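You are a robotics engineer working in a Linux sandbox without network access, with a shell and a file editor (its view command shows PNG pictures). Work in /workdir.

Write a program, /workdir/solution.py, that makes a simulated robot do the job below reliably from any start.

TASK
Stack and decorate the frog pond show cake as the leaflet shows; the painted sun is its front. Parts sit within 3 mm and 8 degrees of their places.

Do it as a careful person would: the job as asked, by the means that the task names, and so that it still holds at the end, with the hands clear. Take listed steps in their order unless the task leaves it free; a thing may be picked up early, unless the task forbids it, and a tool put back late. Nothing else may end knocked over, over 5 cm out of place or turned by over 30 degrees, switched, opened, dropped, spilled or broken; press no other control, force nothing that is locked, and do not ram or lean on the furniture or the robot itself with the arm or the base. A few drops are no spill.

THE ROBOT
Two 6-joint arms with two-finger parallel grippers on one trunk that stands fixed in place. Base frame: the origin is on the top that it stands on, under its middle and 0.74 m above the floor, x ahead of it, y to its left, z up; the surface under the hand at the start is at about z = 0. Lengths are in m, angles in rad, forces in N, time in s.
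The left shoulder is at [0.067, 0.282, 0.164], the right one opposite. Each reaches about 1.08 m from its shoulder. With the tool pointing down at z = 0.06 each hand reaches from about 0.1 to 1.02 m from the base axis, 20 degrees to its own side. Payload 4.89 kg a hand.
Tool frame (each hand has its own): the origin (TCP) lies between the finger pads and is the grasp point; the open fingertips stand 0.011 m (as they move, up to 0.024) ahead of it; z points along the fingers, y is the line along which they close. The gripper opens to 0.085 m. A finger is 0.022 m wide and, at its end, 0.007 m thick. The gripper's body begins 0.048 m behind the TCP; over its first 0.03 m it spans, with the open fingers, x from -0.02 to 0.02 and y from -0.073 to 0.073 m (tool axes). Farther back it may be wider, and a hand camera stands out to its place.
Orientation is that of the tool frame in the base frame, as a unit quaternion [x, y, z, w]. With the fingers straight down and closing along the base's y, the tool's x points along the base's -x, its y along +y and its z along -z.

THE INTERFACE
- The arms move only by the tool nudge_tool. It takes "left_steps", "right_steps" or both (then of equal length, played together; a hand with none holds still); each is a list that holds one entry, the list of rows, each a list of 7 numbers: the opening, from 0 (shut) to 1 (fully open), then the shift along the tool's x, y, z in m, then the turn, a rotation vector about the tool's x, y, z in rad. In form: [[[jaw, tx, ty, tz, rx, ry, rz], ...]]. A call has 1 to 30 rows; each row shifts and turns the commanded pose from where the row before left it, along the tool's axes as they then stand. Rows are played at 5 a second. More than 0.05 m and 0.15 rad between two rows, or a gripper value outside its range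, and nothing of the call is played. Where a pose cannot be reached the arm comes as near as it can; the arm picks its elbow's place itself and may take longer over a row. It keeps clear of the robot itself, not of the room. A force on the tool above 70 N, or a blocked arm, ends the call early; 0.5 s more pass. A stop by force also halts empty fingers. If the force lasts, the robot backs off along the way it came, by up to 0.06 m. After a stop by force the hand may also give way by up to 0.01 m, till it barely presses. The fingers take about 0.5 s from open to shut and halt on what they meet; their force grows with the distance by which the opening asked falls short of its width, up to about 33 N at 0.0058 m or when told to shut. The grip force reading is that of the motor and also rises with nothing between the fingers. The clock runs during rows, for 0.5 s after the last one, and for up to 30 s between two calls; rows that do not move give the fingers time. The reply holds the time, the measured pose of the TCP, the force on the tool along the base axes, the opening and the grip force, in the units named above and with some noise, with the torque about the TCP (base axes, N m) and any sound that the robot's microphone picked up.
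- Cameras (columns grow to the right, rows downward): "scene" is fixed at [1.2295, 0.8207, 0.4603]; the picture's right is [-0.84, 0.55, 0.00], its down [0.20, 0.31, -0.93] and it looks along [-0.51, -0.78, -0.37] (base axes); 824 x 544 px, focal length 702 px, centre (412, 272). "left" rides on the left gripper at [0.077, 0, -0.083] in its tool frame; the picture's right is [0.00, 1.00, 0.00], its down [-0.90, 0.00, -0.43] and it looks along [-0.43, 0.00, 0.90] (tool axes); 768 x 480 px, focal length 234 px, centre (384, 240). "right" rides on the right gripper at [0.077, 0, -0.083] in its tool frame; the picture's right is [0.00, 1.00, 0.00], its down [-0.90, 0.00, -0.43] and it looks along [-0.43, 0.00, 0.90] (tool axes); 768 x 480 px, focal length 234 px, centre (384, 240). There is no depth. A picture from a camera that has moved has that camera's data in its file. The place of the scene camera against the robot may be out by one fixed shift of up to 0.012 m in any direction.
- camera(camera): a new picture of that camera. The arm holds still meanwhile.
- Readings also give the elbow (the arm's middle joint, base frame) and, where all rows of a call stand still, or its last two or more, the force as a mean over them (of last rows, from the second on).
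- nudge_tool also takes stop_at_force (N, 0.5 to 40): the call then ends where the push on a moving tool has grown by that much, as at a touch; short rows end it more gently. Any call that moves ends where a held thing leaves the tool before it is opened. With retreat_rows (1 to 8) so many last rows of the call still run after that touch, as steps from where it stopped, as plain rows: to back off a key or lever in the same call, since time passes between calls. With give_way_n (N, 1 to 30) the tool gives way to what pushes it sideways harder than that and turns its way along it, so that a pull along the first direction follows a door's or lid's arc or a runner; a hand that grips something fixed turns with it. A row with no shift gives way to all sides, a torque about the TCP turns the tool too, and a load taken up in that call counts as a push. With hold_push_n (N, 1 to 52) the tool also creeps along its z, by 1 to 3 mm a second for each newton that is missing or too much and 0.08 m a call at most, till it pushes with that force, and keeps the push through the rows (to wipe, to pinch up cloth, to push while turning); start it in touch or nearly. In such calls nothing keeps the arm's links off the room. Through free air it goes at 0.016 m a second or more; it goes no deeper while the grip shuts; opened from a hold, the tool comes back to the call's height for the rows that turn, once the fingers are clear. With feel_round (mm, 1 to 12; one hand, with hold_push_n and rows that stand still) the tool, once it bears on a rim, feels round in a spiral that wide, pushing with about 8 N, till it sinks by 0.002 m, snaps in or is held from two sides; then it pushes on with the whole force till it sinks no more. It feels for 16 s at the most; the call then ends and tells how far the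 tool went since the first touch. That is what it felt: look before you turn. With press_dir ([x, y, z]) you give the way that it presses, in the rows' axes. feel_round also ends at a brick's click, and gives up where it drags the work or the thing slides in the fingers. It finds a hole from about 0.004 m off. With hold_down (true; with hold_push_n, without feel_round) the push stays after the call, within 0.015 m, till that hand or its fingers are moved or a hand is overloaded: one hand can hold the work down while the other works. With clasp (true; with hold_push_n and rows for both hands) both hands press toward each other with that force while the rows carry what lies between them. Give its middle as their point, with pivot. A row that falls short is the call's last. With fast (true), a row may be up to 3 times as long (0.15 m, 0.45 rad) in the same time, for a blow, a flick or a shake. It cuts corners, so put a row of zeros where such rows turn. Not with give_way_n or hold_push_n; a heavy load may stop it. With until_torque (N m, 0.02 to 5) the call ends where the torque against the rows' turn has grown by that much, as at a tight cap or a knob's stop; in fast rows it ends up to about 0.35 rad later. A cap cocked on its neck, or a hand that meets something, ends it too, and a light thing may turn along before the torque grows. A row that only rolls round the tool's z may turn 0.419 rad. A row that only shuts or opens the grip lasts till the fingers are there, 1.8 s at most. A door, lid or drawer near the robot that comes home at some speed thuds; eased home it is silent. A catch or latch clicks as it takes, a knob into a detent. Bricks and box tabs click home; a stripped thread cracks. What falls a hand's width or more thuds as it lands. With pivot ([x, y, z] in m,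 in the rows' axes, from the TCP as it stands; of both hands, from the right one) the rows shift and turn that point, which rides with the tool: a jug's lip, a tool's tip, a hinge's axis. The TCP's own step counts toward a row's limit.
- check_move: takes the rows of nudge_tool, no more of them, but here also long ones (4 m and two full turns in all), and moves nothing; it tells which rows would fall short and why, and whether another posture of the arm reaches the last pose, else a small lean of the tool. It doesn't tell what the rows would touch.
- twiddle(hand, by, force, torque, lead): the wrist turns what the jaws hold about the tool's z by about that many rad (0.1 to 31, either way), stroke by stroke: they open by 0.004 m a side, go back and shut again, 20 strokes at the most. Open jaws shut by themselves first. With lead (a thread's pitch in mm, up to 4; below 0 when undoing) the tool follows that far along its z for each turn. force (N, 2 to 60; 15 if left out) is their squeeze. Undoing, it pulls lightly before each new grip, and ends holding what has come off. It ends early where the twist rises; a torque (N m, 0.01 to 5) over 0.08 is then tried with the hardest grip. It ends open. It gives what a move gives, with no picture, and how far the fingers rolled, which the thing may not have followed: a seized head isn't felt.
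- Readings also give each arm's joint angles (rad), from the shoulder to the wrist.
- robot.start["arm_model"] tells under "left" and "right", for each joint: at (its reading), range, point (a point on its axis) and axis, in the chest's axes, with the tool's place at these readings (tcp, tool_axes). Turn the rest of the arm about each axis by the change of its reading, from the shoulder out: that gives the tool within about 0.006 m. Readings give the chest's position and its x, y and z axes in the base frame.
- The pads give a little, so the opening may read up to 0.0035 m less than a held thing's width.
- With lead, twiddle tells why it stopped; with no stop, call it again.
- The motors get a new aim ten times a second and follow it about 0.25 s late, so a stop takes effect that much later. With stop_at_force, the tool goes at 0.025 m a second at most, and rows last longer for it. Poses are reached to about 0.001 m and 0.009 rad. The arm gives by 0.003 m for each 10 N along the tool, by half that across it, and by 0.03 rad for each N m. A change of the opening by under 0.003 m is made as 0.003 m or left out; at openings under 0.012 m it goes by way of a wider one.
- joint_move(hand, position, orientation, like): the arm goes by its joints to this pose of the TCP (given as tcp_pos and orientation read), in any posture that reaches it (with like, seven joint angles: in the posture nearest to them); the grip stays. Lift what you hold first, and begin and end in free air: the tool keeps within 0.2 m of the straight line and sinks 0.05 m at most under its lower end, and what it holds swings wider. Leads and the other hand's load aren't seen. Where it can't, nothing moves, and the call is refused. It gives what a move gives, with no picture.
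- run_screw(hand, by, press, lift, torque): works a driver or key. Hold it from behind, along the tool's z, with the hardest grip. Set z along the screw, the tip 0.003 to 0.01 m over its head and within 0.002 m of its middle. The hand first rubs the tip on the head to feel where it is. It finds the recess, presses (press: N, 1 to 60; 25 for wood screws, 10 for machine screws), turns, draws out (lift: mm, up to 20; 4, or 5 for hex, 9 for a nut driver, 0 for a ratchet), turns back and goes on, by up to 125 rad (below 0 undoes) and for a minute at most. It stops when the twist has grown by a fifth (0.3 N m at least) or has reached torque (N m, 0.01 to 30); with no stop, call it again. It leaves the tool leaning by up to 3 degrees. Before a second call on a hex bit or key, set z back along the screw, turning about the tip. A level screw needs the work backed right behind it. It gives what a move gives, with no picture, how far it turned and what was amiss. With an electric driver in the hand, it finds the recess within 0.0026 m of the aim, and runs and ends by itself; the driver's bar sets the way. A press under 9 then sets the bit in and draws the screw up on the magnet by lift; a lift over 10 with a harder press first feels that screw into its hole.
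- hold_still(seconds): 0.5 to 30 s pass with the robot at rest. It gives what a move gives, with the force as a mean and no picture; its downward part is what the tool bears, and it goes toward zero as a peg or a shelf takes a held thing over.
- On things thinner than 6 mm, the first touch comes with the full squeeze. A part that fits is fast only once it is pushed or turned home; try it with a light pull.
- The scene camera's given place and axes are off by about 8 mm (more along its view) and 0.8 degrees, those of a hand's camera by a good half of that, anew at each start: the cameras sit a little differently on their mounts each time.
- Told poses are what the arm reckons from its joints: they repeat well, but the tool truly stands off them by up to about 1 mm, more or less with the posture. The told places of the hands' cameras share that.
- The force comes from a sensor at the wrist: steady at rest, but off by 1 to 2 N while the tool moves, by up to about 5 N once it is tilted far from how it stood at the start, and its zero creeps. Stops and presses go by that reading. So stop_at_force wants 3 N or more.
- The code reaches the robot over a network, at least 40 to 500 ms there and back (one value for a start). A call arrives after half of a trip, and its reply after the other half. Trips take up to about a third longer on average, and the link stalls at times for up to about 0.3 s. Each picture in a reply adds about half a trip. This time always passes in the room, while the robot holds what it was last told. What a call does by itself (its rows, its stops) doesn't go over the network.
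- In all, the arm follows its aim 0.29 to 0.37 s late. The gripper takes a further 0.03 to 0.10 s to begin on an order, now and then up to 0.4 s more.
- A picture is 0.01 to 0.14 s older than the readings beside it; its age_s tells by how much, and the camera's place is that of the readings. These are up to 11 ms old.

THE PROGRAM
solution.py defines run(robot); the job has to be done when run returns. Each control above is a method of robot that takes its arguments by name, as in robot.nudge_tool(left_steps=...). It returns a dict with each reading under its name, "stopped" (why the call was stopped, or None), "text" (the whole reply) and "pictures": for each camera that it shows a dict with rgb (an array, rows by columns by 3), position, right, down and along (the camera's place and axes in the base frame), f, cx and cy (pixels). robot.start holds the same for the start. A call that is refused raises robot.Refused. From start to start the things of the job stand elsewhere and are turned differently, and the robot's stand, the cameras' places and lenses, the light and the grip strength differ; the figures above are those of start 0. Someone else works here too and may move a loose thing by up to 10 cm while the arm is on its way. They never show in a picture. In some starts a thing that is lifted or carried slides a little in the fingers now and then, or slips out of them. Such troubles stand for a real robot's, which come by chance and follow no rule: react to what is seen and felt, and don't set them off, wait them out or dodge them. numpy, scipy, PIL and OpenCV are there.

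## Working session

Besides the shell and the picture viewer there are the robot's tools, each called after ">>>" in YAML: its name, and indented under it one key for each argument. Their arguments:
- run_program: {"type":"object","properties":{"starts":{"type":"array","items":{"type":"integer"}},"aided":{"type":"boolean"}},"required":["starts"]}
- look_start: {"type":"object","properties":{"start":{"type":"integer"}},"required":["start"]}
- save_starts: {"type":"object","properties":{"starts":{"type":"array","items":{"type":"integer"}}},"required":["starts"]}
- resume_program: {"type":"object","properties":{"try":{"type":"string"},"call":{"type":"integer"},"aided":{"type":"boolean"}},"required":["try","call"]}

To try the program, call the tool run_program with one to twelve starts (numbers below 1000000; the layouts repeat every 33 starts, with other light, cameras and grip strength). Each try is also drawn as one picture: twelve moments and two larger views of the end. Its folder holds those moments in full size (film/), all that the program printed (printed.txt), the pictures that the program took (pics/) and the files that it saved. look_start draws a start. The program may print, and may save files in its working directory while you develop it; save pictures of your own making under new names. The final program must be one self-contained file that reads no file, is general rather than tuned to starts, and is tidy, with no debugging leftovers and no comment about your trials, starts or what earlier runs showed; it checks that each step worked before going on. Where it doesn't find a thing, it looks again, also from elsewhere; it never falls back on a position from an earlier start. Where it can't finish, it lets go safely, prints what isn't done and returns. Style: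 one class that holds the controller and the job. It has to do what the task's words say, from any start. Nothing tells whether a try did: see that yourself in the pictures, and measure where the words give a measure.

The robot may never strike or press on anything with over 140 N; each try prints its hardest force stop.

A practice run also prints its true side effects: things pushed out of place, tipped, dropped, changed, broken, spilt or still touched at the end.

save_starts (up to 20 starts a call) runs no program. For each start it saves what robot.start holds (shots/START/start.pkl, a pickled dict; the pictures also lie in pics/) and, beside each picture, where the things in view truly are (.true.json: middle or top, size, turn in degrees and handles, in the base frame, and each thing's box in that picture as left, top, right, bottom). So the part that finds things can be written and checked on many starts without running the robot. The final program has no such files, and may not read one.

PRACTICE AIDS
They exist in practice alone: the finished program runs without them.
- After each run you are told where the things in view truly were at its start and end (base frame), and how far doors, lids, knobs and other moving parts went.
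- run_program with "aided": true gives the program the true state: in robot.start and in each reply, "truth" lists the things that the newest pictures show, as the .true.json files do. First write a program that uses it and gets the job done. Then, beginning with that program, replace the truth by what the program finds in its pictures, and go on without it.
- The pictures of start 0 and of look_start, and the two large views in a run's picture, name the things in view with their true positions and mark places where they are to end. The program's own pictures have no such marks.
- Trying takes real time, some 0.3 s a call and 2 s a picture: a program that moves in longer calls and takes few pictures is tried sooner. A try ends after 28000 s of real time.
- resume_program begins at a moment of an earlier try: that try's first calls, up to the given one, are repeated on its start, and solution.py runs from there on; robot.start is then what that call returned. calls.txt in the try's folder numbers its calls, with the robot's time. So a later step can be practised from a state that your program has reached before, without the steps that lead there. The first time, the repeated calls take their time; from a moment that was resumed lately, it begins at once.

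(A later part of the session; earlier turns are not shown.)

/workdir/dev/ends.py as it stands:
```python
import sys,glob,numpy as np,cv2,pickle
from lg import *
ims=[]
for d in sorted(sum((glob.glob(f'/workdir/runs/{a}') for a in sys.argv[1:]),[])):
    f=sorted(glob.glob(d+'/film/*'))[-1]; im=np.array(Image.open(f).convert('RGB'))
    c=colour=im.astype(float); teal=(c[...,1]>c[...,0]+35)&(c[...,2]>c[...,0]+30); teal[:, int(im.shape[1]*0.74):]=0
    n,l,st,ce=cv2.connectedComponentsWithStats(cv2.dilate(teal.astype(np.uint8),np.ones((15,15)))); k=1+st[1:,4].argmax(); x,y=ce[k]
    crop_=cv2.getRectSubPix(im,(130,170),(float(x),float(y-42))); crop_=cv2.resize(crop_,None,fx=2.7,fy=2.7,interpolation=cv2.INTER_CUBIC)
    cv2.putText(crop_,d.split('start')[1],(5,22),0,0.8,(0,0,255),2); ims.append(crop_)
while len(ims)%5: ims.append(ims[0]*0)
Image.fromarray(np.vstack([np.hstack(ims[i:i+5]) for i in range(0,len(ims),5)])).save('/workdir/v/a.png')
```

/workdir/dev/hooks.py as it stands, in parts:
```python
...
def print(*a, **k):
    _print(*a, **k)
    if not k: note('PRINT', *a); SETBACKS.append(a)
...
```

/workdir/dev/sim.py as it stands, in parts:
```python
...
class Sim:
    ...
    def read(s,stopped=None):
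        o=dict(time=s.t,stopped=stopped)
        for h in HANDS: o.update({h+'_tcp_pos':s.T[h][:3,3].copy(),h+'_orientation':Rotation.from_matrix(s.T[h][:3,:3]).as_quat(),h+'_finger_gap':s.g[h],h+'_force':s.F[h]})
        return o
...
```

```bash
cd /workdir/runs; for d in 030_* 031_*; do echo "== $d"; awk '/PICK.*middle tier/{p=1} /PICK.*frog/{p=0} p' $d/notes.txt | grep -E "PICK|aim|  in|grip|conf" | cut -c1-110 | head -14; done | head -150
```

```text
== 030_start107
PICK 355-365 pic83 right middle tier [ 685.4 -410.2   -0.1] 0.0 sc 0.93 lean 15 spin 0 gap 12.0 Fz -2.8
  aim True [-0.  -0.5 -0.1]
  grip pic85 [-0.4  0.3 -1.7] [-0.1  0.   0. ] sc 0.79
  in [-0.3  0.8  1.6] F [-0.2 -0.4  2.7] calls 6
  conf True pic86 0.85 [ 0.  0. -0.] cake t 846
PICK 378-389 pic88 right small tier [ 951.2 -383.8    0. ] 0.0 sc 0.95 lean 15 spin 60 gap 54.7 Fz -1.6
  grip pic89 [-0.  -0.3 -0.1] [ 0.1 -0.  -0. ] sc 0.95
  aim True [-0.1  0.3  0. ]
  in [0.6 0.  0.6] F [ 0.1 -0.5  3.1] calls 6
  conf True pic90 0.82 [ 0.  0. -0.] cake t 890
== 030_start108
PICK 373-384 pic84 right middle tier [ 756.8 -349.2    0.1] 0.0 sc 0.93 lean 15 spin 60 gap 12.0 Fz -1.4
  aim True [ 0.1  0.3 -0. ]
  grip pic86 [-0.2 -0.  -0.9] [ 0. -0. -0.] sc 0.89
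  in [0.4 0.1 1.7] F [ 0.8 -0.2  4.3] calls 6
  conf True pic87 0.9 [ 0.  0. -0.] cake t 826
PICK 397-405 pic89 right small tier [ 619.  -278.3    0. ] 0.0 sc 0.95 lean 15 spin 0 gap 53.6 Fz -0.2
  grip pic90 [0.  0.2 0. ] [ 0. -0. -0.] sc 0.95
  aim True [0.4 0.2 0.1]
  in [0.4 0.3 0.8] F [1.8 1.3 3.8] calls 6
  conf True pic91 0.85 [ 0.  0. -0.] cake t 867
== 030_start109
PICK 351-360 pic77 right middle tier [ 618.5 -455.9    0. ] 0.0 sc 0.91 lean 15 spin -45 gap 11.8 Fz -3.3
  aim True [ 0.1 -0.2 -0.2]
  grip pic79 [ 0.4 -0.4  1.6] [ 0.1  0.  -0. ] sc 0.76
  in [ 0.2 -0.1 -1.2] F [-1.  -0.7 -1.4] calls 7
  conf True pic80 0.86 [ 0.  0. -0.] cake t 790
PICK 375-386 pic82 right small tier [ 985.4 -235.5    0. ] 0.0 sc 0.93 lean 30 spin 120 gap 54.8 Fz -3.1
  grip pic83 [-0.  -0.1 -0.1] [-0.1  0.   0.1] sc 0.92
  aim True [-0.3 -1.  -0. ]
  in [ 0.2 -0.   0.5] F [-2.3 -1.8  1.5] calls 6
  conf True pic84 0.52 [ 0.  0. -0.] cake t 836
== 030_start110
PICK 378-388 pic90 right middle tier [ 716.6 -355.7   -0.1] 0.0 sc 0.94 lean 15 spin 30 gap 12.0 Fz -3.2
  aim True [ 0.5  0.1 -0.1]
  grip pic92 [-0.1  0.  -0.5] [-0.  0.  0.] sc 0.86
  in [-0.5  0.2  0.9] F [ 0.1 -1.1  1.8] calls 6
  conf True pic93 0.93 [0. 0. 0.] cake t 899
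PICK 401-412 pic95 right small tier [ 913.4 -233.8    0. ] 0.0 sc 0.96 lean 15 spin 60 gap 53.6 Fz -1.9
  grip pic96 [-0.2 -0.  -0.6] [ 0. -0. -0.] sc 0.96
  aim True [-0.3  0.1  0. ]
  in [ 0.6 -0.5  0.9] F [ 0.4 -0.5  3. ] calls 6
  conf True pic97 0.79 [0. 0. 0.] cake t 942
== 030_start113
PICK 345-356 pic77 right middle tier [ 744.1 -406.5   -0.2] 0.0 sc 0.83 lean 30 spin 0 gap 12.1 Fz -1.3
  aim True [-0.9 -0.8 -0.1]
  grip pic79 [-1.  -0.2 -1.7] [ 0.1 -0.  -0. ] sc 0.61
  in [ 0.1 -0.5  1.4] F [-0.3 -0.3  2.8] calls 5
  conf True pic80 0.77 [ 0.  0. -0.] cake t 829
PICK 368-379 pic82 right small tier [ 939.7 -388.     0. ] 0.0 sc 0.95 lean 30 spin 45 gap 55.0 Fz 0.7
  grip pic83 [0.2 0.4 0.3] [-0.1 -0.   0.1] sc 0.92
  aim True [0.8 0.4 0. ]
  in [0.1 0.5 0.5] F [-0.1 -1.   2.8] calls 6
  conf True pic84 0.71 [ 0.  0. -0.] cake t 877
== 030_start114
PICK 376-384 pic97 right middle tier [ 658.7 -410.6    0.2] 0.0 sc 0.92 lean 30 spin -165 gap 12.0 Fz -1.7
  aim True [ 0.   0.7 -0.1]
  grip pic99 [ 0.3  0.5 -0.5] [-0.1  0.  -0.1] sc 0.92
  in [ 0.6 -0.4  1.5] F [-0.2 -1.4  5.7] calls 6
  conf True pic100 0.97 [0. 0. 0.] cake t 837
PICK 399-410 pic102 right small tier [ 923.2 -349.1    0. ] 0.0 sc 0.95 lean 15 spin 45 gap 53.6 Fz -0.1
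  grip pic103 [-0.   0.4 -0.2] [-0. -0.  0.] sc 0.96
  aim True [-0.2  0.5 -0. ]
  in [-0.  -0.2  0.6] F [ 0.3 -0.1  4.5] calls 6
  conf True pic104 0.8 [0. 0. 0.] cake t 881
== 030_start116
PICK 323-335 pic74 right middle tier [ 674.5 -358.4   -0.1] 0.0 sc 0.93 lean 15 spin 30 gap 12.1 Fz -2.6
  aim True [-0.  -0.5  0.2]
  grip pic76 [0.5 0.  1.9] [ 0.  0. -0.] sc 0.81
  in [ 0.2 -0.1 -2.1] F [1.5 0.8 0.6] calls 7
  conf True pic77 0.91 [0. 0. 0.] cake t 761
PICK 349-357 pic79 right small tier [ 940.9 -317.9    0. ] 0.0 sc 0.94 lean 30 spin 75 gap 55.0 Fz -1.3
  grip pic80 [-0.2 -0.4 -0.3] [ 0.  0. -0.] sc 0.93
  aim True [-0.8 -0.8 -0.1]
  in [-0.2  0.2  0.6] F [ 1.1 -0.2  2. ] calls 6
  conf True pic81 0.73 [0. 0. 0.] cake t 802
== 030_start139
PICK 331-341 pic78 right middle tier [ 435.  -286.6   -0.2] 0.0 sc 0.96 lean 0 spin 105 gap 11.9 Fz -2.0
  aim True [-0.  -0.4  0. ]
  grip pic80 [ 0.  -0.1  0.9] [ 0. -0. -0.] sc 0.92
  in [-0.5 -0.  -0.5] F [ 0.1  1.  -1. ] calls 7
  conf True pic81 0.94 [0. 0. 0.] cake t 807
PICK 355-364 pic83 right small tier [ 748.3 -381.7    0. ] 0.0 sc 0.94 lean 15 spin -180 gap 54.9 Fz -0.4
  grip pic84 [ 0.  -0.5 -0.2] [ 0. -0.  0.] sc 0.95
  aim True [-0.5  0.4  0. ]
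  in [-0.9 -0.1  0.9] F [-0.4  0.2  4.8] calls 6
  conf True pic85 0.95 [0. 0. 0.] cake t 850
== 030_start144
PICK 336-348 pic79 right middle tier [ 726.6 -321.8    0.1] 0.0 sc 0.94 lean 15 spin 0 gap 12.1 Fz -2.1
  aim True [-0.   0.3  0. ]
  grip pic81 [-0.2 -0.4 -0.7] [ 0.1 -0.  -0. ] sc 0.85
  in [1.2 0.4 0.7] F [ 1.6 -0.2  2.5] calls 6
  conf True pic82 0.88 [0. 0. 0.] cake t 943
PICK 361-370 pic84 right small tier [944.7 -71.    0. ] 0.0 sc 0.94 lean 30 spin 150 gap 54.0 Fz -0.1
  grip pic85 [-0.3 -0.3 -0.5] [-0.  0.  0.] sc 0.93
  aim True [ 1.2  0.1 -0. ]
  in [-0.4  0.2  0.5] F [0.4 0.3 3.5] calls 6
  conf True pic86 0.75 [ 0.  0. -0.] cake t 990
== 030_start168
PICK 342-354 pic78 right middle tier [ 597.3 -304.4    0.2] 0.0 sc 0.93 lean 15 spin 60 gap 11.9 Fz -2.4
PICK 360-371 pic82 right middle tier [ 579.3 -293.1   -0. ] 0.0 sc 0.93 lean 15 spin 15 gap 11.9 Fz -1.9
  aim True [-0.5  0.3 -0.1]
  grip pic84 [-0.7  0.4 -2.7] [-0.1 -0.   0. ] sc 0.84
  in [-0.1 -0.5  2.6] F [-0.7  0.8 -0.1] calls 6
  conf True pic85 0.89 [0. 0. 0.] cake t 878
PICK 384-395 pic87 right small tier [ 756.4 -285.3    0. ] 0.0 sc 0.94 lean 15 spin 105 gap 54.1 Fz -0.9
  grip pic88 [-0.1  0.4 -0.4] [-0. -0.  0.] sc 0.96
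  aim True [ 0.9  0.3 -0. ]
  in [0.3 0.3 0.7] F [-1.5  0.3  2.7] calls 6
  conf True pic89 0.76 [ 0.  0. -0.] cake t 922
PRINT setback: there is no grip on the frog
== 031_start117
PICK 386-398 pic85 right middle tier [ 638.1 -339.6   -0.1] 0.0 sc 0.94 lean 15 spin 0 gap 11.9 Fz -3.0
  aim True [-0.5  0.2 -0.1]
  grip pic87 [-0.4  0.2 -1.6] [-0. -0.  0.] sc 0.83
  in [0.4 0.4 1.2] F [ 2.1 -3.1  3. ] calls 6
  conf True pic88 0.87 [0. 0. 0.] cake t 850
PICK 411-419 pic90 right small tier [ 910.3 -274.2    0. ] 0.0 sc 0.94 lean 15 spin 105 gap 54.8 Fz -0.9
  grip pic91 [0.  0.2 0.2] [-0.1  0.   0. ] sc 0.95
  aim True [ 0.4  0.6 -0.1]
  in [ 0.4  0.  -0.2] F [ 2.3 -2.8  3.2] calls 6
  conf True pic92 0.78 [0. 0. 0.] cake t 888
== 031_start118
PICK 322-332 pic76 right middle tier [ 679.6 -286.    -0. ] 0.0 sc 0.94 lean 15 spin 105 gap 12.0 Fz -2.2
  aim True [ 0.1 -0.  -0.1]
  grip pic78 [-0.1  0.1 -0.5] [-0.  0.  0.] sc 0.85
  in [0.4 0.3 0.2] F [0.9 0.4 1.9] calls 6
  conf True pic79 0.91 [0. 0. 0.] cake t 831
PICK 345-354 pic81 right small tier [ 914.4 -265.6    0. ] 0.0 sc 0.95 lean 15 spin 120 gap 54.3 Fz -1.2
  grip pic82 [ 0.1 -0.2  0.2] [ 0.1 -0.  -0. ] sc 0.95
  aim True [ 0.1  0.2 -0.1]
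  in [-0.4 -0.1  0. ] F [0.9 0.5 2.6] calls 6
  conf True pic83 0.83 [0. 0. 0.] cake t 874
== 031_start119
PICK 328-340 pic77 right middle tier [ 730.2 -394.8   -0.1] 0.0 sc 0.94 lean 15 spin 60 gap 11.9 Fz -1.5
  aim True [-0.2  0.4  0.1]
  grip pic79 [ 0.8 -0.   3.2] [ 0.  0. -0.] sc 0.89
  in [ 0.9 -0.2  1.6] F [-2.1 -0.1  3.3] calls 6
  conf True pic80 0.9 [0. 0. 0.] cake t 810
PICK 353-364 pic82 right small tier [ 955.9 -219.4    0. ] 0.0 sc 0.95 lean 15 spin 120 gap 54.8 Fz -0.1
  grip pic83 [-0.   0.1 -0.1] [ 0.  0. -0.] sc 0.95
  aim True [ 0.7 -0.3 -0. ]
  in [ 0.3 -0.3  0.4] F [-0.6  0.5  2.8] calls 6
  conf True pic84 0.77 [0. 0. 0.] cake t 856
== 031_start120
PICK 332-341 pic75 right middle tier [ 660.  -361.9   -0.1] 0.0 sc 0.93 lean 15 spin -30 gap 12.1 Fz -0.7
  aim True [-0.2  0.2 -0.1]
  grip pic77 [ 0.3 -0.1  1. ] [ 0. -0. -0.] sc 0.83
  in [ 0.3  0.1 -0.4] F [ 0.3  0.4 -0.3] calls 6
```

```bash
cd /workdir; python -m pyflakes solution.py 2>&1 | head; grep -n -E '^\s*#' solution.py | cut -c1-150; grep -n -i -E '"""[^"]*(earlier|layout|tried|practice|runs? |showed|seed)' solution.py; python - <<'E'
import ast,re
src=open('solution.py').read(); t=ast.parse(src)
names=[n.name for n in ast.walk(t) if isinstance(n,(ast.FunctionDef,ast.ClassDef))]
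names+=[x.id for n in t.body if isinstance(n,ast.Assign) for tg in n.targets for x in ast.walk(tg) if isinstance(x,ast.Name)]
print([n for n in set(names) if len(re.findall(r'\b'+n+r'\b',src))<2])
print([n.name for n in t.body if isinstance(n,ast.ClassDef)])
E
```

```text
python3.13: No module named pyflakes
24:# ---------------------------------------------------------------- geometry
181:# ---------------------------------------------------------------- the arms' shape
339:# ---------------------------------------------------------------- the things of the job
341:# A colour is a box in (log red/green, log blue/green, brightness), each taken against the
342:# table's pink, with the softness of its edges.
366:# The cake's frame lies in its top, with y toward the bank and the sun at -y.
598:# Where to feel for a hole, nearest first; farthest along x, the way in which the fingers do not centre a part.
604:# ---------------------------------------------------------------- pictures
886:# ---------------------------------------------------------------- finding parts
1088:# ---------------------------------------------------------------- the controller
1098:# A fit to a poor picture can also fail with a numerical error.
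1124:    # ------------------------------------------------------------ readings
1146:    # ------------------------------------------------------------ the model of the table
1226:    # ------------------------------------------------------------ moving
1374:    # ------------------------------------------------------------ getting to know the table
1587:    # ------------------------------------------------------------ keeping track
1727:    # ------------------------------------------------------------ planning a grip
1870:    # ------------------------------------------------------------ when there is no grip
1973:    # ------------------------------------------------------------ picking
2048:    # ------------------------------------------------------------ placing
2202:    # ------------------------------------------------------------ setbacks
2237:    # ------------------------------------------------------------ the job
['__init__', 'run']
['Setback', 'CakeBuilder']
```

>>> run_program:
  starts: [145,146,147,148,149,150,151,152,153,154,161,197]

```text
start 145: the program ran to its end; ended at 1148 s after 536 calls; force stops 0; side effects: none; picture: runs/033_start145/film.png
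truly, at the start (base frame, m): show cake base middle [0.758, 0.033, 0.041], turned 87.0 degrees; middle cake tier middle [0.726, -0.327, 0.047], turned 125.0 degrees; small cake tier middle [0.92, -0.33, 0.023], turned -87.0 degrees; cake candle middle [0.876, -0.187, 0.043], turned 90.0 degrees; cake candle middle [0.876, -0.133, 0.043], turned 90.0 degrees; cake candle middle [0.822, -0.187, 0.043], turned 90.0 degrees; cake candle middle [0.822, -0.133, 0.043], turned 90.0 degrees; cake pillar middle [0.967, -0.191, 0.034], turned -65.0 degrees; cake pillar middle [0.56, -0.157, 0.034], turned -6.0 degrees; cake pillar middle [0.928, -0.142, 0.034], turned 176.0 degrees; cake pillar middle [0.649, -0.185, 0.034], turned 131.0 degrees; sugar lily pad middle [0.948, 0.158, 0.014], turned 136.0 degrees; sugar lily pad middle [0.764, 0.177, 0.014], turned 151.0 degrees; sugar lily pad middle [0.641, 0.3, 0.014], turned 47.0 degrees; sugar water lily middle [0.981, 0.346, 0.018], turned 73.0 degrees; sugar water lily middle [0.786, 0.303, 0.025], turned -35.0 degrees
truly, at the end (base frame, m): show cake base middle [0.758, 0.033, 0.041], turned 87.0 degrees; middle cake tier middle [0.758, 0.032, 0.171], turned -4.0 degrees; small cake tier middle [0.758, 0.032, 0.209], turned -76.0 degrees; cake candle middle [0.797, 0.029, 0.204], turned 41.0 degrees; cake candle middle [0.718, 0.035, 0.204], turned 103.0 degrees; cake candle middle [0.761, 0.072, 0.204], turned 131.0 degrees; cake candle middle [0.755, -0.008, 0.204], turned -169.0 degrees; cake pillar middle [0.784, 0.003, 0.098], turned -67.0 degrees; cake pillar middle [0.732, 0.062, 0.098], turned -8.0 degrees; cake pillar middle [0.788, 0.059, 0.098], turned 172.0 degrees; cake pillar middle [0.728, 0.006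, 0.098], turned 129.0 degrees; sugar lily pad middle [0.833, 0.053, 0.078], turned 146.0 degrees; sugar lily pad middle [0.762, 0.11, 0.078], turned -30.0 degrees; sugar lily pad middle [0.801, -0.031, 0.078], turned 43.0 degrees; sugar water lily middle [0.83, 0.006, 0.082], turned 57.0 degrees; sugar water lily middle [0.807, 0.093, 0.082], turned -37.0 degrees
setback: the right hand was stopped: stopped in row 4 (right hand): the held thing left the tool; the commanded pose is now the measured one

start 146: the program ran to its end; ended at 1181 s after 567 calls; force stops 0; side effects: none; picture: runs/033_start146/film.png
truly, at the start (base frame, m): show cake base middle [0.755, 0.052, 0.041], turned 97.0 degrees; middle cake tier middle [0.745, -0.407, 0.047], turned -155.0 degrees; small cake tier middle [0.941, -0.389, 0.023], turned 116.0 degrees; cake candle middle [0.876, -0.187, 0.043], turned 90.0 degrees; cake candle middle [0.876, -0.133, 0.043], turned 90.0 degrees; cake candle middle [0.822, -0.187, 0.043], turned 90.0 degrees; cake candle middle [0.822, -0.133, 0.043], turned 90.0 degrees; cake pillar middle [0.95, -0.072, 0.034], turned 105.0 degrees; cake pillar middle [0.936, 0.068, 0.034], turned -93.0 degrees; cake pillar middle [0.944, -0.17, 0.034], turned -73.0 degrees; cake pillar middle [0.637, -0.13, 0.034], turned -177.0 degrees; sugar lily pad middle [0.984, 0.313, 0.014], turned 24.0 degrees; sugar lily pad middle [0.76, 0.418, 0.009], turned 68.0 degrees; sugar lily pad middle [0.933, 0.127, 0.014], turned 84.0 degrees; sugar water lily middle [0.872, 0.46, 0.018], turned -60.0 degrees; sugar water lily middle [0.944, 0.485, 0.018], turned -10.0 degrees
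truly, at the end (base frame, m): show cake base middle [0.755, 0.052, 0.041], turned 97.0 degrees; middle cake tier middle [0.754, 0.051, 0.171], turned 7.0 degrees; small cake tier middle [0.754, 0.051, 0.209], turned 123.0 degrees; cake candle middle [0.749, 0.09, 0.204], turned -174.0 degrees; cake candle middle [0.759, 0.011, 0.204], turned 127.0 degrees; cake candle middle [0.793, 0.056, 0.204], turned 97.0 degrees; cake candle middle [0.714, 0.046, 0.204], turned 112.0 degrees; cake pillar middle [0.779, 0.083, 0.098], turned 113.0 degrees; cake pillar middle [0.723, 0.076, 0.098], turned -85.0 degrees; cake pillar middle [0.786, 0.028, 0.098], turned -66.0 degrees; cake pillar middle [0.73, 0.02, 0.098], turned 175.0 degrees; sugar lily pad middle [0.745, 0.129, 0.078], turned -44.0 degrees; sugar lily pad middle [0.825, 0.085, 0.078], turned 9.0 degrees; sugar lily pad middle [0.808, -0.004, 0.078], turned 47.0 degrees; sugar water lily middle [0.765, -0.024, 0.082], turned -84.0 degrees; sugar water lily middle [0.792, 0.119, 0.082], turned -92.0 degrees
setback: the right hand was stopped: stopped in row 5 (right hand): the force on the tool changed by as much as was asked; the commanded pose now lies on the row's line, as far along as the tool got
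setback: the right hand was stopped: stopped in row 5 (right hand): the force on the tool changed by as much as was asked; the commanded pose now lies on the row's line, as far along as the tool got
setback: the right hand was stopped: stopped in row 5 (right hand): the force on the tool changed by as much as was asked; the commanded pose now lies on the row's line, as far along as the tool got

start 147: the program ran to its end; ended at 1169 s after 523 calls; force stops 0; side effects: none; picture: runs/033_start147/film.png
truly, at the start (base frame, m): show cake base middle [0.78, 0.053, 0.041], turned 89.0 degrees; middle cake tier middle [0.659, -0.411, 0.047], turned 11.0 degrees; small cake tier middle [0.924, -0.349, 0.023], turned -12.0 degrees; cake candle middle [0.861, -0.24, 0.043], turned 86.0 degrees; cake candle middle [0.865, -0.187, 0.043], turned 86.0 degrees; cake candle middle [0.808, -0.237, 0.043], turned 86.0 degrees; cake candle middle [0.811, -0.183, 0.043], turned 86.0 degrees; cake pillar middle [0.952, -0.249, 0.034], turned -25.0 degrees; cake pillar middle [0.545, -0.226, 0.034], turned -17.0 degrees; cake pillar middle [0.757, -0.113, 0.034], turned 120.0 degrees; cake pillar middle [0.938, 0.02, 0.034], turned 49.0 degrees; sugar lily pad middle [0.941, 0.458, 0.014], turned -57.0 degrees; sugar lily pad middle [0.886, 0.366, 0.021], turned -67.0 degrees; sugar lily pad middle [0.527, 0.29, 0.014], turned 27.0 degrees; sugar water lily middle [0.955, 0.194, 0.018], turned 16.0 degrees; sugar water lily middle [0.947, 0.273, 0.018], turned -169.0 degrees
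truly, at the end (base frame, m): show cake base middle [0.78, 0.054, 0.041], turned 89.0 degrees; middle cake tier middle [0.781, 0.056, 0.171], turned 89.0 degrees; small cake tier middle [0.781, 0.055, 0.209], turned 29.0 degrees; cake candle middle [0.82, 0.055, 0.204], turned 55.0 degrees; cake candle middle [0.781, 0.095, 0.204], turned 96.0 degrees; cake candle middle [0.741, 0.057, 0.204], turned 100.0 degrees; cake pillar middle [0.808, 0.026, 0.098], turned -25.0 degrees; cake pillar middle [0.752, 0.027, 0.098], turned -18.0 degrees; cake pillar middle [0.753, 0.083, 0.098], turned 119.0 degrees; cake pillar middle [0.809, 0.082, 0.098], turned 47.0 degrees; sugar lily pad middle [0.781, 0.131, 0.078], turned -73.0 degrees; sugar lily pad middle [0.853, 0.077, 0.078], turned -83.0 degrees; sugar lily pad middle [0.825, -0.009, 0.078], turned 41.0 degrees; sugar water lily middle [0.779, -0.023, 0.082], turned 0.0 degrees; sugar water lily middle [0.826, 0.116, 0.082], turned 87.0 degrees; sugar water lily middle [0.854, 0.029, 0.082], turned 84.0 degrees

start 148: the program ran to its end; ended at 1677 s after 666 calls; force stops 0; side effects: none; picture: runs/033_start148/film.png
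truly, at the start (base frame, m): show cake base middle [0.735, 0.055, 0.041], turned 90.0 degrees; middle cake tier middle [0.678, -0.304, 0.047], turned 68.0 degrees; small cake tier middle [0.89, -0.32, 0.023], turned 44.0 degrees; cake candle middle [0.905, -0.178, 0.043], turned 91.0 degrees; cake candle middle [0.904, -0.124, 0.043], turned 91.0 degrees; cake candle middle [0.851, -0.179, 0.043], turned 91.0 degrees; cake candle middle [0.85, -0.125, 0.043], turned 91.0 degrees; cake pillar middle [0.837, -0.263, 0.01], turned -166.0 degrees; cake pillar middle [0.733, -0.422, 0.034], turned 128.0 degrees; cake pillar middle [0.616, -0.159, 0.034], turned 25.0 degrees; cake pillar middle [0.585, -0.066, 0.034], turned -104.0 degrees; sugar lily pad middle [0.904, -0.003, 0.014], turned -108.0 degrees; sugar lily pad middle [0.607, 0.429, 0.009], turned -38.0 degrees; sugar lily pad middle [0.928, 0.12, 0.014], turned 81.0 degrees; sugar water lily middle [0.579, 0.053, 0.018], turned 54.0 degrees; sugar water lily middle [0.886, 0.212, 0.018], turned 171.0 degrees
truly, at the end (base frame, m): show cake base middle [0.735, 0.055, 0.041], turned 90.0 degrees; middle cake tier middle [0.735, 0.056, 0.171], turned 1.0 degrees; small cake tier middle [0.735, 0.056, 0.209], turned 45.0 degrees; cake candle middle [0.905, -0.178, 0.043], turned 91.0 degrees; cake candle middle [0.904, -0.124, 0.043], turned 91.0 degrees; cake candle middle [0.851, -0.179, 0.043], turned 91.0 degrees; cake candle middle [0.85, -0.125, 0.043], turned 91.0 degrees; cake pillar middle [0.707, 0.027, 0.098], turned 120.0 degrees; cake pillar middle [0.763, 0.027, 0.098], turned 159.0 degrees; cake pillar middle [0.707, 0.083, 0.098], turned 24.0 degrees; cake pillar middle [0.763, 0.083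, 0.098], turned -104.0 degrees; sugar lily pad middle [0.78, -0.007, 0.078], turned -63.0 degrees; sugar lily pad middle [0.735, 0.132, 0.078], turned -48.0 degrees; sugar lily pad middle [0.808, 0.079, 0.078], turned 98.0 degrees; sugar water lily middle [0.735, -0.022, 0.082], turned 51.0 degrees; sugar water lily middle [0.808, 0.031, 0.082], turned -132.0 degrees
setback: the small tier is not where it was
setback: the left hand was stopped: stopped in row 5 (left hand): the held thing left the tool; the commanded pose is now the measured one
setback: the frog is not where it was
setback: the frog is not where it was
setback: the frog is not where it was
setback: the frog is not where it was
setback: the frog is not where it was
giving up: the frog can not be placed
not done: 4 x candle
not done: 1 x frog

start 149: the program ran to its end; ended at 1160 s after 506 calls; force stops 0; side effects: none; picture: runs/033_start149/film.png
truly, at the start (base frame, m): show cake base middle [0.839, 0.051, 0.041], turned 2.0 degrees; middle cake tier middle [0.675, -0.358, 0.047], turned -86.0 degrees; small cake tier middle [0.942, -0.317, 0.023], turned 96.0 degrees; cake candle middle [0.804, -0.175, 0.043], turned 100.0 degrees; cake candle middle [0.795, -0.122, 0.043], turned 100.0 degrees; cake candle middle [0.751, -0.184, 0.043], turned 100.0 degrees; cake candle middle [0.742, -0.131, 0.043], turned 100.0 degrees; cake pillar middle [0.879, -0.404, 0.034], turned -38.0 degrees; cake pillar middle [0.571, -0.266, 0.034], turned -119.0 degrees; cake pillar middle [0.95, -0.155, 0.034], turned -141.0 degrees; cake pillar middle [0.778, -0.329, 0.034], turned -51.0 degrees; sugar lily pad middle [0.632, 0.422, 0.014], turned -45.0 degrees; sugar lily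 pad middle [0.818, 0.474, 0.014], turned -47.0 degrees; sugar lily pad middle [0.974, 0.274, 0.014], turned 98.0 degrees; sugar water lily middle [0.589, 0.283, 0.018], turned -77.0 degrees; sugar water lily middle [0.962, 0.211, 0.018], turned 41.0 degrees
truly, at the end (base frame, m): show cake base middle [0.839, 0.051, 0.041], turned 2.0 degrees; middle cake tier middle [0.838, 0.05, 0.171], turned 3.0 degrees; small cake tier middle [0.838, 0.049, 0.209], turned 104.0 degrees; cake candle middle [0.84, 0.009, 0.204], turned 132.0 degrees; cake candle middle [0.878, 0.051, 0.204], turned 103.0 degrees; cake candle middle [0.836, 0.089, 0.204], turned 72.0 degrees; cake candle middle [0.798, 0.048, 0.204], turned 117.0 degrees; cake pillar middle [0.868, 0.024, 0.098], turned -117.0 degrees; cake pillar middle [0.866, 0.08, 0.098], turned -139.0 degrees; cake pillar middle [0.81, 0.077, 0.098], turned -34.0 degrees; sugar lily pad middle [0.867, -0.022, 0.078], turned -148.0 degrees; sugar lily pad middle [0.916, 0.054, 0.078], turned -90.0 degrees; sugar lily pad middle [0.779, 0.003, 0.078], turned 100.0 degrees; sugar water lily middle [0.762, 0.048, 0.082], turned 103.0 degrees; sugar water lily middle [0.904, 0.008, 0.082], turned -2.0 degrees; sugar frog middle [0.838, 0.049, 0.243], turned 2.0 degrees

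start 150: the program ran to its end; ended at 1221 s after 501 calls; force stops 0; side effects: none; picture: runs/033_start150/film.png
truly, at the start (base frame, m): show cake base middle [0.785, 0.055, 0.041], turned 90.0 degrees; middle cake tier middle [0.637, -0.34, 0.047], turned -128.0 degrees; small cake tier middle [0.91, -0.274, 0.023], turned 91.0 degrees; cake candle middle [0.842, -0.193, 0.043], turned 91.0 degrees; cake candle middle [0.841, -0.139, 0.043], turned 91.0 degrees; cake candle middle [0.788, -0.194, 0.043], turned 91.0 degrees; cake candle middle [0.787, -0.14, 0.043], turned 91.0 degrees; cake pillar middle [0.94, -0.068, 0.034], turned -82.0 degrees; cake pillar middle [0.63, -0.025, 0.034], turned -15.0 degrees; cake pillar middle [0.628, 0.049, 0.034], turned -18.0 degrees; cake pillar middle [0.944, -0.211, 0.034], turned 157.0 degrees; sugar lily pad middle [0.632, 0.114, 0.014], turned 4.0 degrees; sugar lily pad middle [0.96, 0.377, 0.014], turned 85.0 degrees; sugar lily pad middle [0.92, 0.492, 0.014], turned 27.0 degrees; sugar water lily middle [0.881, 0.17, 0.018], turned 88.0 degrees; sugar water lily middle [0.999, 0.243, 0.018], turned -143.0 degrees
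truly, at the end (base frame, m): show cake base middle [0.785, 0.055, 0.041], turned 90.0 degrees; middle cake tier middle [0.785, 0.054, 0.171], turned -89.0 degrees; small cake tier middle [0.785, 0.054, 0.209], turned 92.0 degrees; cake candle middle [0.824, 0.054, 0.204], turned 45.0 degrees; cake candle middle [0.744, 0.053, 0.204], turned 121.0 degrees; cake candle middle [0.785, 0.013, 0.204], turned -164.0 degrees; cake candle middle [0.784, 0.094, 0.204], turned 67.0 degrees; cake pillar middle [0.813, 0.083, 0.098], turned -82.0 degrees; cake pillar middle [0.757, 0.027, 0.098], turned -41.0 degrees; cake pillar middle [0.756, 0.083, 0.098], turned -16.0 degrees; cake pillar middle [0.813, 0.027, 0.098], turned 157.0 degrees; sugar lily pad middle [0.858, 0.079, 0.078], turned 54.0 degrees; sugar lily pad middle [0.83, -0.007, 0.078], turned 25.0 degrees; sugar lily pad middle [0.785, 0.132, 0.078], turned -4.0 degrees; sugar water lily middle [0.83, 0.117, 0.082], turned 122.0 degrees; sugar water lily middle [0.858, 0.031, 0.082], turned -145.0 degrees

start 151: the program ran to its end; ended at 1148 s after 509 calls; force stops 0; side effects: none; picture: runs/033_start151/film.png
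truly, at the start (base frame, m): show cake base middle [0.786, 0.035, 0.041], turned 89.0 degrees; middle cake tier middle [0.68, -0.286, 0.047], turned -94.0 degrees; small cake tier middle [0.915, -0.266, 0.023], turned 143.0 degrees; cake candle middle [0.855, -0.183, 0.043], turned 89.0 degrees; cake candle middle [0.856, -0.129, 0.043], turned 89.0 degrees; cake candle middle [0.801, -0.182, 0.043], turned 89.0 degrees; cake candle middle [0.802, -0.128, 0.043], turned 89.0 degrees; cake pillar middle [0.962, -0.174, 0.034], turned 49.0 degrees; cake pillar middle [0.62, 0.172, 0.034], turned -35.0 degrees; cake pillar middle [0.583, -0.217, 0.034], turned -10.0 degrees; cake pillar middle [0.638, -0.152, 0.034], turned 133.0 degrees; sugar lily pad middle [0.976, 0.054, 0.014], turned -157.0 degrees; sugar lily pad middle [0.633, 0.284, 0.014], turned -90.0 degrees; sugar lily pad middle [0.597, 0.38, 0.014], turned -131.0 degrees; sugar water lily middle [0.962, 0.314, 0.018], turned 40.0 degrees; sugar water lily middle [0.972, 0.467, 0.018], turned 101.0 degrees
truly, at the end (base frame, m): show cake base middle [0.786, 0.035, 0.041], turned 90.0 degrees; middle cake tier middle [0.786, 0.036, 0.171], turned -90.0 degrees; small cake tier middle [0.786, 0.035, 0.209], turned 143.0 degrees; cake candle middle [0.825, 0.035, 0.204], turned 44.0 degrees; cake candle middle [0.785, -0.005, 0.204], turned -152.0 degrees; cake candle middle [0.786, 0.076, 0.204], turned 117.0 degrees; cake candle middle [0.746, 0.036, 0.204], turned 119.0 degrees; cake pillar middle [0.814, 0.007, 0.098], turned 48.0 degrees; cake pillar middle [0.814, 0.063, 0.098], turned -34.0 degrees; cake pillar middle [0.757, 0.007, 0.098], turned -11.0 degrees; cake pillar middle [0.757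, 0.063, 0.098], turned 133.0 degrees; sugar lily pad middle [0.83, -0.028, 0.078], turned -136.0 degrees; sugar lily pad middle [0.787, 0.111, 0.078], turned -121.0 degrees; sugar lily pad middle [0.859, 0.058, 0.078], turned -162.0 degrees; sugar water lily middle [0.786, -0.042, 0.082], turned 69.0 degrees; sugar water lily middle [0.859, 0.011, 0.082], turned 82.0 degrees
setback: there is no grip on the lily pad

start 152: the program ran to its end; ended at 984 s after 492 calls; force stops 0; side effects: none; picture: runs/033_start152/film.png
truly, at the start (base frame, m): show cake base middle [0.787, -0.018, 0.041], turned 87.0 degrees; middle cake tier middle [0.73, -0.395, 0.047], turned -7.0 degrees; small cake tier middle [0.956, -0.219, 0.023], turned -13.0 degrees; cake candle middle [0.876, -0.237, 0.043], turned 90.0 degrees; cake candle middle [0.876, -0.183, 0.043], turned 90.0 degrees; cake candle middle [0.822, -0.237, 0.043], turned 90.0 degrees; cake candle middle [0.822, -0.183, 0.043], turned 90.0 degrees; cake pillar middle [0.626, -0.184, 0.034], turned 140.0 degrees; cake pillar middle [0.944, -0.281, 0.034], turned -90.0 degrees; cake pillar middle [0.598, -0.268, 0.034], turned 120.0 degrees; cake pillar middle [0.629, 0.06, 0.034], turned 175.0 degrees; sugar lily pad middle [0.628, 0.272, 0.014], turned -168.0 degrees; sugar lily pad middle [0.921, 0.14, 0.014], turned 88.0 degrees; sugar lily pad middle [0.825, 0.45, 0.014], turned 92.0 degrees; sugar water lily middle [0.766, 0.158, 0.009], turned -159.0 degrees; sugar water lily middle [0.657, 0.401, 0.018], turned 97.0 degrees
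truly, at the end (base frame, m): show cake base middle [0.787, -0.018, 0.041], turned 88.0 degrees; middle cake tier middle [0.786, -0.017, 0.171], turned 88.0 degrees; small cake tier middle [0.786, -0.016, 0.209], turned -16.0 degrees; cake candle middle [0.826, -0.018, 0.204], turned 43.0 degrees; cake candle middle [0.746, -0.015, 0.204], turned 58.0 degrees; cake candle middle [0.788, 0.024, 0.204], turned 133.0 degrees; cake candle middle [0.785, -0.056, 0.204], turned -152.0 degrees; cake pillar middle [0.759, 0.011, 0.098], turned 138.0 degrees; cake pillar middle [0.813, -0.047, 0.098], turned -92.0 degrees; cake pillar middle [0.758, -0.044, 0.098], turned 117.0 degrees; cake pillar middle [0.815, 0.009, 0.098], turned 172.0 degrees; sugar lily pad middle [0.79, 0.06, 0.078], turned -156.0 degrees; sugar lily pad middle [0.861, 0.003, 0.078], turned 116.0 degrees; sugar lily pad middle [0.829, -0.082, 0.078], turned -16.0 degrees; sugar water lily middle [0.834, 0.043, 0.082], turned -123.0 degrees; sugar water lily middle [0.859, -0.045, 0.082], turned 126.0 degrees

start 153: the program ran to its end; ended at 1194 s after 507 calls; force stops 0; side effects: none; picture: runs/033_start153/film.png
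truly, at the start (base frame, m): show cake base middle [0.785, 0.055, 0.041], turned 90.0 degrees; middle cake tier middle [0.66, -0.362, 0.047], turned 22.0 degrees; small cake tier middle [0.868, -0.313, 0.023], turned 103.0 degrees; cake candle middle [0.884, -0.198, 0.043], turned 95.0 degrees; cake candle middle [0.879, -0.144, 0.043], turned 95.0 degrees; cake candle middle [0.83, -0.202, 0.043], turned 95.0 degrees; cake candle middle [0.826, -0.149, 0.043], turned 95.0 degrees; cake pillar middle [0.958, -0.198, 0.034], turned 90.0 degrees; cake pillar middle [0.69, -0.097, 0.034], turned -127.0 degrees; cake pillar middle [0.667, -0.214, 0.034], turned 18.0 degrees; cake pillar middle [0.892, -0.406, 0.034], turned 32.0 degrees; sugar lily pad middle [0.75, 0.492, 0.014], turned 148.0 degrees; sugar lily pad middle [0.963, 0.053, 0.014], turned -31.0 degrees; sugar lily pad middle [0.807, 0.451, 0.014], turned 12.0 degrees; sugar water lily middle [0.887, 0.456, 0.018], turned -171.0 degrees; sugar water lily middle [0.655, 0.225, 0.018], turned -72.0 degrees
truly, at the end (base frame, m): show cake base middle [0.786, 0.056, 0.041], turned 91.0 degrees; middle cake tier middle [0.787, 0.056, 0.171], turned -180.0 degrees; small cake tier middle [0.787, 0.057, 0.209], turned 119.0 degrees; cake candle middle [0.747, 0.056, 0.204], turned 111.0 degrees; cake candle middle [0.787, 0.096, 0.204], turned 129.0 degrees; cake candle middle [0.787, 0.016, 0.204], turned -159.0 degrees; cake candle middle [0.827, 0.057, 0.204], turned 51.0 degrees; cake pillar middle [0.815, 0.028, 0.098], turned 90.0 degrees; cake pillar middle [0.814, 0.084, 0.098], turned -66.0 degrees; cake pillar middle [0.758, 0.084, 0.098], turned 18.0 degrees; cake pillar middle [0.759,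 0.027, 0.098], turned 32.0 degrees; sugar lily pad middle [0.785, 0.132, 0.078], turned 163.0 degrees; sugar lily pad middle [0.832, -0.006, 0.078], turned 89.0 degrees; sugar lily pad middle [0.859, 0.08, 0.078], turned -17.0 degrees; sugar water lily middle [0.86, 0.032, 0.082], turned 53.0 degrees; sugar water lily middle [0.787, -0.022, 0.082], turned -45.0 degrees

start 154: the program ran to its end; ended at 1122 s after 514 calls; force stops 0; side effects: none; picture: runs/033_start154/film.png
truly, at the start (base frame, m): show cake base middle [0.74, 0.065, 0.041], turned 88.0 degrees; middle cake tier middle [0.656, -0.328, 0.047], turned 93.0 degrees; small cake tier middle [0.925, -0.108, 0.023], turned -108.0 degrees; cake candle middle [0.839, -0.162, 0.043], turned 91.0 degrees; cake candle middle [0.838, -0.108, 0.043], turned 91.0 degrees; cake candle middle [0.785, -0.163, 0.043], turned 91.0 degrees; cake candle middle [0.784, -0.109, 0.043], turned 91.0 degrees; cake pillar middle [0.78, -0.253, 0.034], turned 6.0 degrees; cake pillar middle [0.585, -0.011, 0.034], turned -123.0 degrees; cake pillar middle [0.596, -0.089, 0.034], turned 147.0 degrees; cake pillar middle [0.811, -0.312, 0.034], turned 29.0 degrees; sugar lily pad middle [0.912, 0.047, 0.014], turned -49.0 degrees; sugar lily pad middle [0.579, 0.199, 0.014], turned 143.0 degrees; sugar lily pad middle [0.806, 0.436, 0.014], turned -76.0 degrees; sugar water lily middle [0.688, 0.496, 0.018], turned 99.0 degrees; sugar water lily middle [0.579, 0.337, 0.018], turned -78.0 degrees
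truly, at the end (base frame, m): show cake base middle [0.74, 0.065, 0.041], turned 88.0 degrees; middle cake tier middle [0.74, 0.065, 0.171], turned 180.0 degrees; small cake tier middle [0.74, 0.066, 0.209], turned -107.0 degrees; cake candle middle [0.739, 0.105, 0.204], turned 121.0 degrees; cake candle middle [0.7, 0.065, 0.204], turned 107.0 degrees; cake candle middle [0.779, 0.066, 0.204], turned 46.0 degrees; cake candle middle [0.739, 0.025, 0.204], turned 121.0 degrees; cake pillar middle [0.711, 0.038, 0.098], turned 4.0 degrees; cake pillar middle [0.769, 0.092, 0.098], turned 175.0 degrees; cake pillar middle [0.712, 0.093, 0.098], turned 145.0 degrees; cake pillar middle [0.767, 0.036, 0.098], turned 47.0 degrees; sugar lily pad middle [0.743, 0.142, 0.078], turned -125.0 degrees; sugar lily pad middle [0.814, 0.086, 0.078], turned 142.0 degrees; sugar lily pad middle [0.783, 0.001, 0.078], turned -78.0 degrees; sugar water lily middle [0.737, -0.013, 0.082], turned 73.0 degrees; sugar water lily middle [0.813, 0.038, 0.082], turned -80.0 degrees
setback: the water lily is not where it was

start 161: the program ran to its end; ended at 1225 s after 580 calls; force stops 0; side effects: none; picture: runs/033_start161/film.png
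truly, at the start (base frame, m): show cake base middle [0.815, 0.029, 0.041], turned 179.0 degrees; middle cake tier middle [0.682, -0.307, 0.047], turned 160.0 degrees; small cake tier middle [0.976, -0.239, 0.023], turned 140.0 degrees; cake candle middle [0.876, -0.187, 0.043], turned 90.0 degrees; cake candle middle [0.876, -0.133, 0.043], turned 90.0 degrees; cake candle middle [0.822, -0.187, 0.043], turned 90.0 degrees; cake candle middle [0.822, -0.133, 0.043], turned 90.0 degrees; cake pillar middle [0.802, -0.288, 0.034], turned 139.0 degrees; cake pillar middle [0.626, -0.059, 0.034], turned 163.0 degrees; cake pillar middle [0.868, -0.406, 0.034], turned 173.0 degrees; cake pillar middle [0.905, -0.292, 0.034], turned 151.0 degrees; sugar lily pad middle [0.849, 0.199, 0.014], turned 12.0 degrees; sugar lily pad middle [0.949, 0.197, 0.014], turned 179.0 degrees; sugar lily pad middle [0.976, 0.092, 0.014], turned -111.0 degrees; sugar water lily middle [0.98, 0.307, 0.018], turned -113.0 degrees; sugar water lily middle [0.673, 0.194, 0.018], turned 114.0 degrees
truly, at the end (base frame, m): show cake base middle [0.815, 0.029, 0.041], turned 179.0 degrees; middle cake tier middle [0.816, 0.029, 0.171], turned 179.0 degrees; small cake tier middle [0.816, 0.029, 0.209], turned 137.0 degrees; cake candle middle [0.856, 0.028, 0.204], turned 103.0 degrees; cake candle middle [0.776, 0.029, 0.204], turned 118.0 degrees; cake candle middle [0.817, 0.069, 0.204], turned -29.0 degrees; cake pillar middle [0.788, 0.057, 0.098], turned 137.0 degrees; cake pillar middle [0.844, 0.057, 0.098], turned 147.0 degrees; cake pillar middle [0.787, 0.001, 0.098], turned 171.0 degrees; cake pillar middle [0.843, 0.0, 0.098], turned 149.0 degrees; sugar lily pad middle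 [0.738, 0.03, 0.078], turned -20.0 degrees; sugar lily pad middle [0.793, 0.102, 0.078], turned 146.0 degrees; sugar lily pad middle [0.878, 0.073, 0.078], turned -147.0 degrees; sugar water lily middle [0.754, 0.075, 0.082], turned -161.0 degrees; sugar water lily middle [0.841, 0.101, 0.082], turned 22.0 degrees; sugar water lily middle [0.892, 0.027, 0.082], turned 138.0 degrees
setback: the left hand was stopped: stopped in row 3 (left hand): the arm was blocked (upper arm on something outside); the commanded pose is now the measured one
setback: the left hand was stopped: stopped in row 4 (left hand): the held thing left the tool; the commanded pose is now the measured one

start 197: the program ran to its end; ended at 1235 s after 560 calls; force stops 0; side effects: none; picture: runs/033_start197/film.png
truly, at the start (base frame, m): show cake base middle [0.587, 0.038, 0.041], turned 7.0 degrees; middle cake tier middle [0.55, -0.412, 0.047], turned 143.0 degrees; small cake tier middle [0.745, -0.375, 0.023], turned 133.0 degrees; cake candle middle [0.636, -0.233, 0.043], turned 75.0 degrees; cake candle middle [0.65, -0.181, 0.043], turned 75.0 degrees; cake candle middle [0.584, -0.22, 0.043], turned 75.0 degrees; cake candle middle [0.598, -0.167, 0.043], turned 75.0 degrees; cake pillar middle [0.775, -0.246, 0.034], turned 154.0 degrees; cake pillar middle [0.76, -0.01, 0.034], turned -173.0 degrees; cake pillar middle [0.637, -0.307, 0.034], turned -1.0 degrees; cake pillar middle [0.756, -0.139, 0.034], turned -116.0 degrees; sugar lily pad middle [0.569, 0.472, 0.014], turned -53.0 degrees; sugar lily pad middle [0.762, 0.079, 0.014], turned 54.0 degrees; sugar lily pad middle [0.782, 0.207, 0.014], turned 33.0 degrees; sugar water lily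 middle [0.699, 0.455, 0.018], turned 111.0 degrees; sugar water lily middle [0.41, 0.033, 0.018], turned 114.0 degrees
truly, at the end (base frame, m): show cake base middle [0.587, 0.038, 0.041], turned 7.0 degrees; middle cake tier middle [0.588, 0.037, 0.171], turned -83.0 degrees; small cake tier middle [0.589, 0.037, 0.209], turned 126.0 degrees; cake candle middle [0.628, 0.041, 0.204], turned 52.0 degrees; cake candle middle [0.593, -0.003, 0.204], turned -173.0 degrees; cake candle middle [0.584, 0.077, 0.204], turned 115.0 degrees; cake candle middle [0.548, 0.032, 0.204], turned 96.0 degrees; cake pillar middle [0.563, 0.006, 0.098], turned 161.0 degrees; cake pillar middle [0.557, 0.062, 0.098], turned -166.0 degrees; cake pillar middle [0.619, 0.013, 0.098], turned -9.0 degrees; cake pillar middle [0.612, 0.068, 0.098], turned -127.0 degrees; sugar lily pad middle [0.664, 0.047, 0.078], turned -47.0 degrees; sugar lily pad middle [0.531, -0.015, 0.078], turned 44.0 degrees; sugar lily pad middle [0.62, -0.033, 0.078], turned 85.0 degrees; sugar water lily middle [0.655, 0.001, 0.082], turned 46.0 degrees; sugar water lily middle [0.573, -0.038, 0.082], turned 60.0 degrees
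setback: the middle tier is not where it was
```

```bash
cd /workdir/dev; python ends.py '033_*'; cp /workdir/v/a.png /workdir/v/e33.png; cd ../runs/033_start148; grep -n -i "left the tool\|stopped" calls.txt | head; wc -l calls.txt; sed -n 1,3p calls.txt | cut -c1-200; ls pics | grep png | tail -70 | tr '\n' ' '; cat /workdir/dev/mkres.py; cat /workdir/dev/m4.py; cat /workdir/dev/mk.sh
```

```text
666 calls.txt
1 1.2 s nudge_tool
2 2.9 s nudge_tool
3 3.1 s camera
495_right.png 505_right.png 508_right.png 511_right.png 513_right.png 515_right.png 517_right.png 526_right.png 536_right.png 539_left.png 541_left.png 549_left.png 551_left.png 553_left.png 555_left.png 558_left.png 560_left.png 563_left.png 565_left.png 567_left.png 569_left.png 571_left.png 573_left.png 576_left.png 578_left.png 581_left.png 583_left.png 585_left.png 587_left.png 590_left.png 592_left.png 594_left.png 596_left.png 599_left.png 601_left.png 604_left.png 606_left.png 608_left.png 610_left.png 612_left.png 614_left.png 617_left.png 619_left.png 622_left.png 624_left.png 626_left.png 628_left.png 630_left.png 632_left.png 639_left.png 645_left.png 647_left.png 649_left.png 652_left.png 659_left.png 665_left.png 667_left.png 670_left.png 672_left.png 678_left.png 684_left.png 686_left.png 688_left.png 690_left.png 697_left.png 703_left.png 705_left.png 707_left.png 709_left.png 718_left.png import sys,pickle
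from lg import Run
r=Run(sys.argv[1]); i=int(sys.argv[2]); st=r.L[i]['state']
open('mres.py','w').write(f"STATE='{pickle.dumps(st).hex()}'\n"+'''def load(b):
    st=pickle.loads(bytes.fromhex(STATE))
    for k in('opening','mount','offset','cake','table','leaflet','boards','marks','unseen','mishaps'): setattr(b,k,st[k])
    b.parts=[Record(**{**p,'kind':KINDS[p['kind']]}) for p in st['parts']]
    b.held={h:None if j is None else b.parts[j] for h,j in st['held'].items()}
def rest(b):
    steps=b.steps()
    for sites,_ in steps:
        for site in sites: site.filled=any(p.placed and p.kind is site.kind and sits_in(p,site) for p in b.parts)
    for sites,b.marks in steps:
        if not all(s.filled for s in sites): b.fill(sites)
    b.finish()
'''+sys.stdin.read())
print('call',r.L[i]['n']-1)
def main(b):
    b.build()
cd /workdir/dev; cat src/*.py > core.py; cat core.py hooks.py $1 > ../solution.py; python -c "import py_compile;py_compile.compile('../solution.py',doraise=True)"
```

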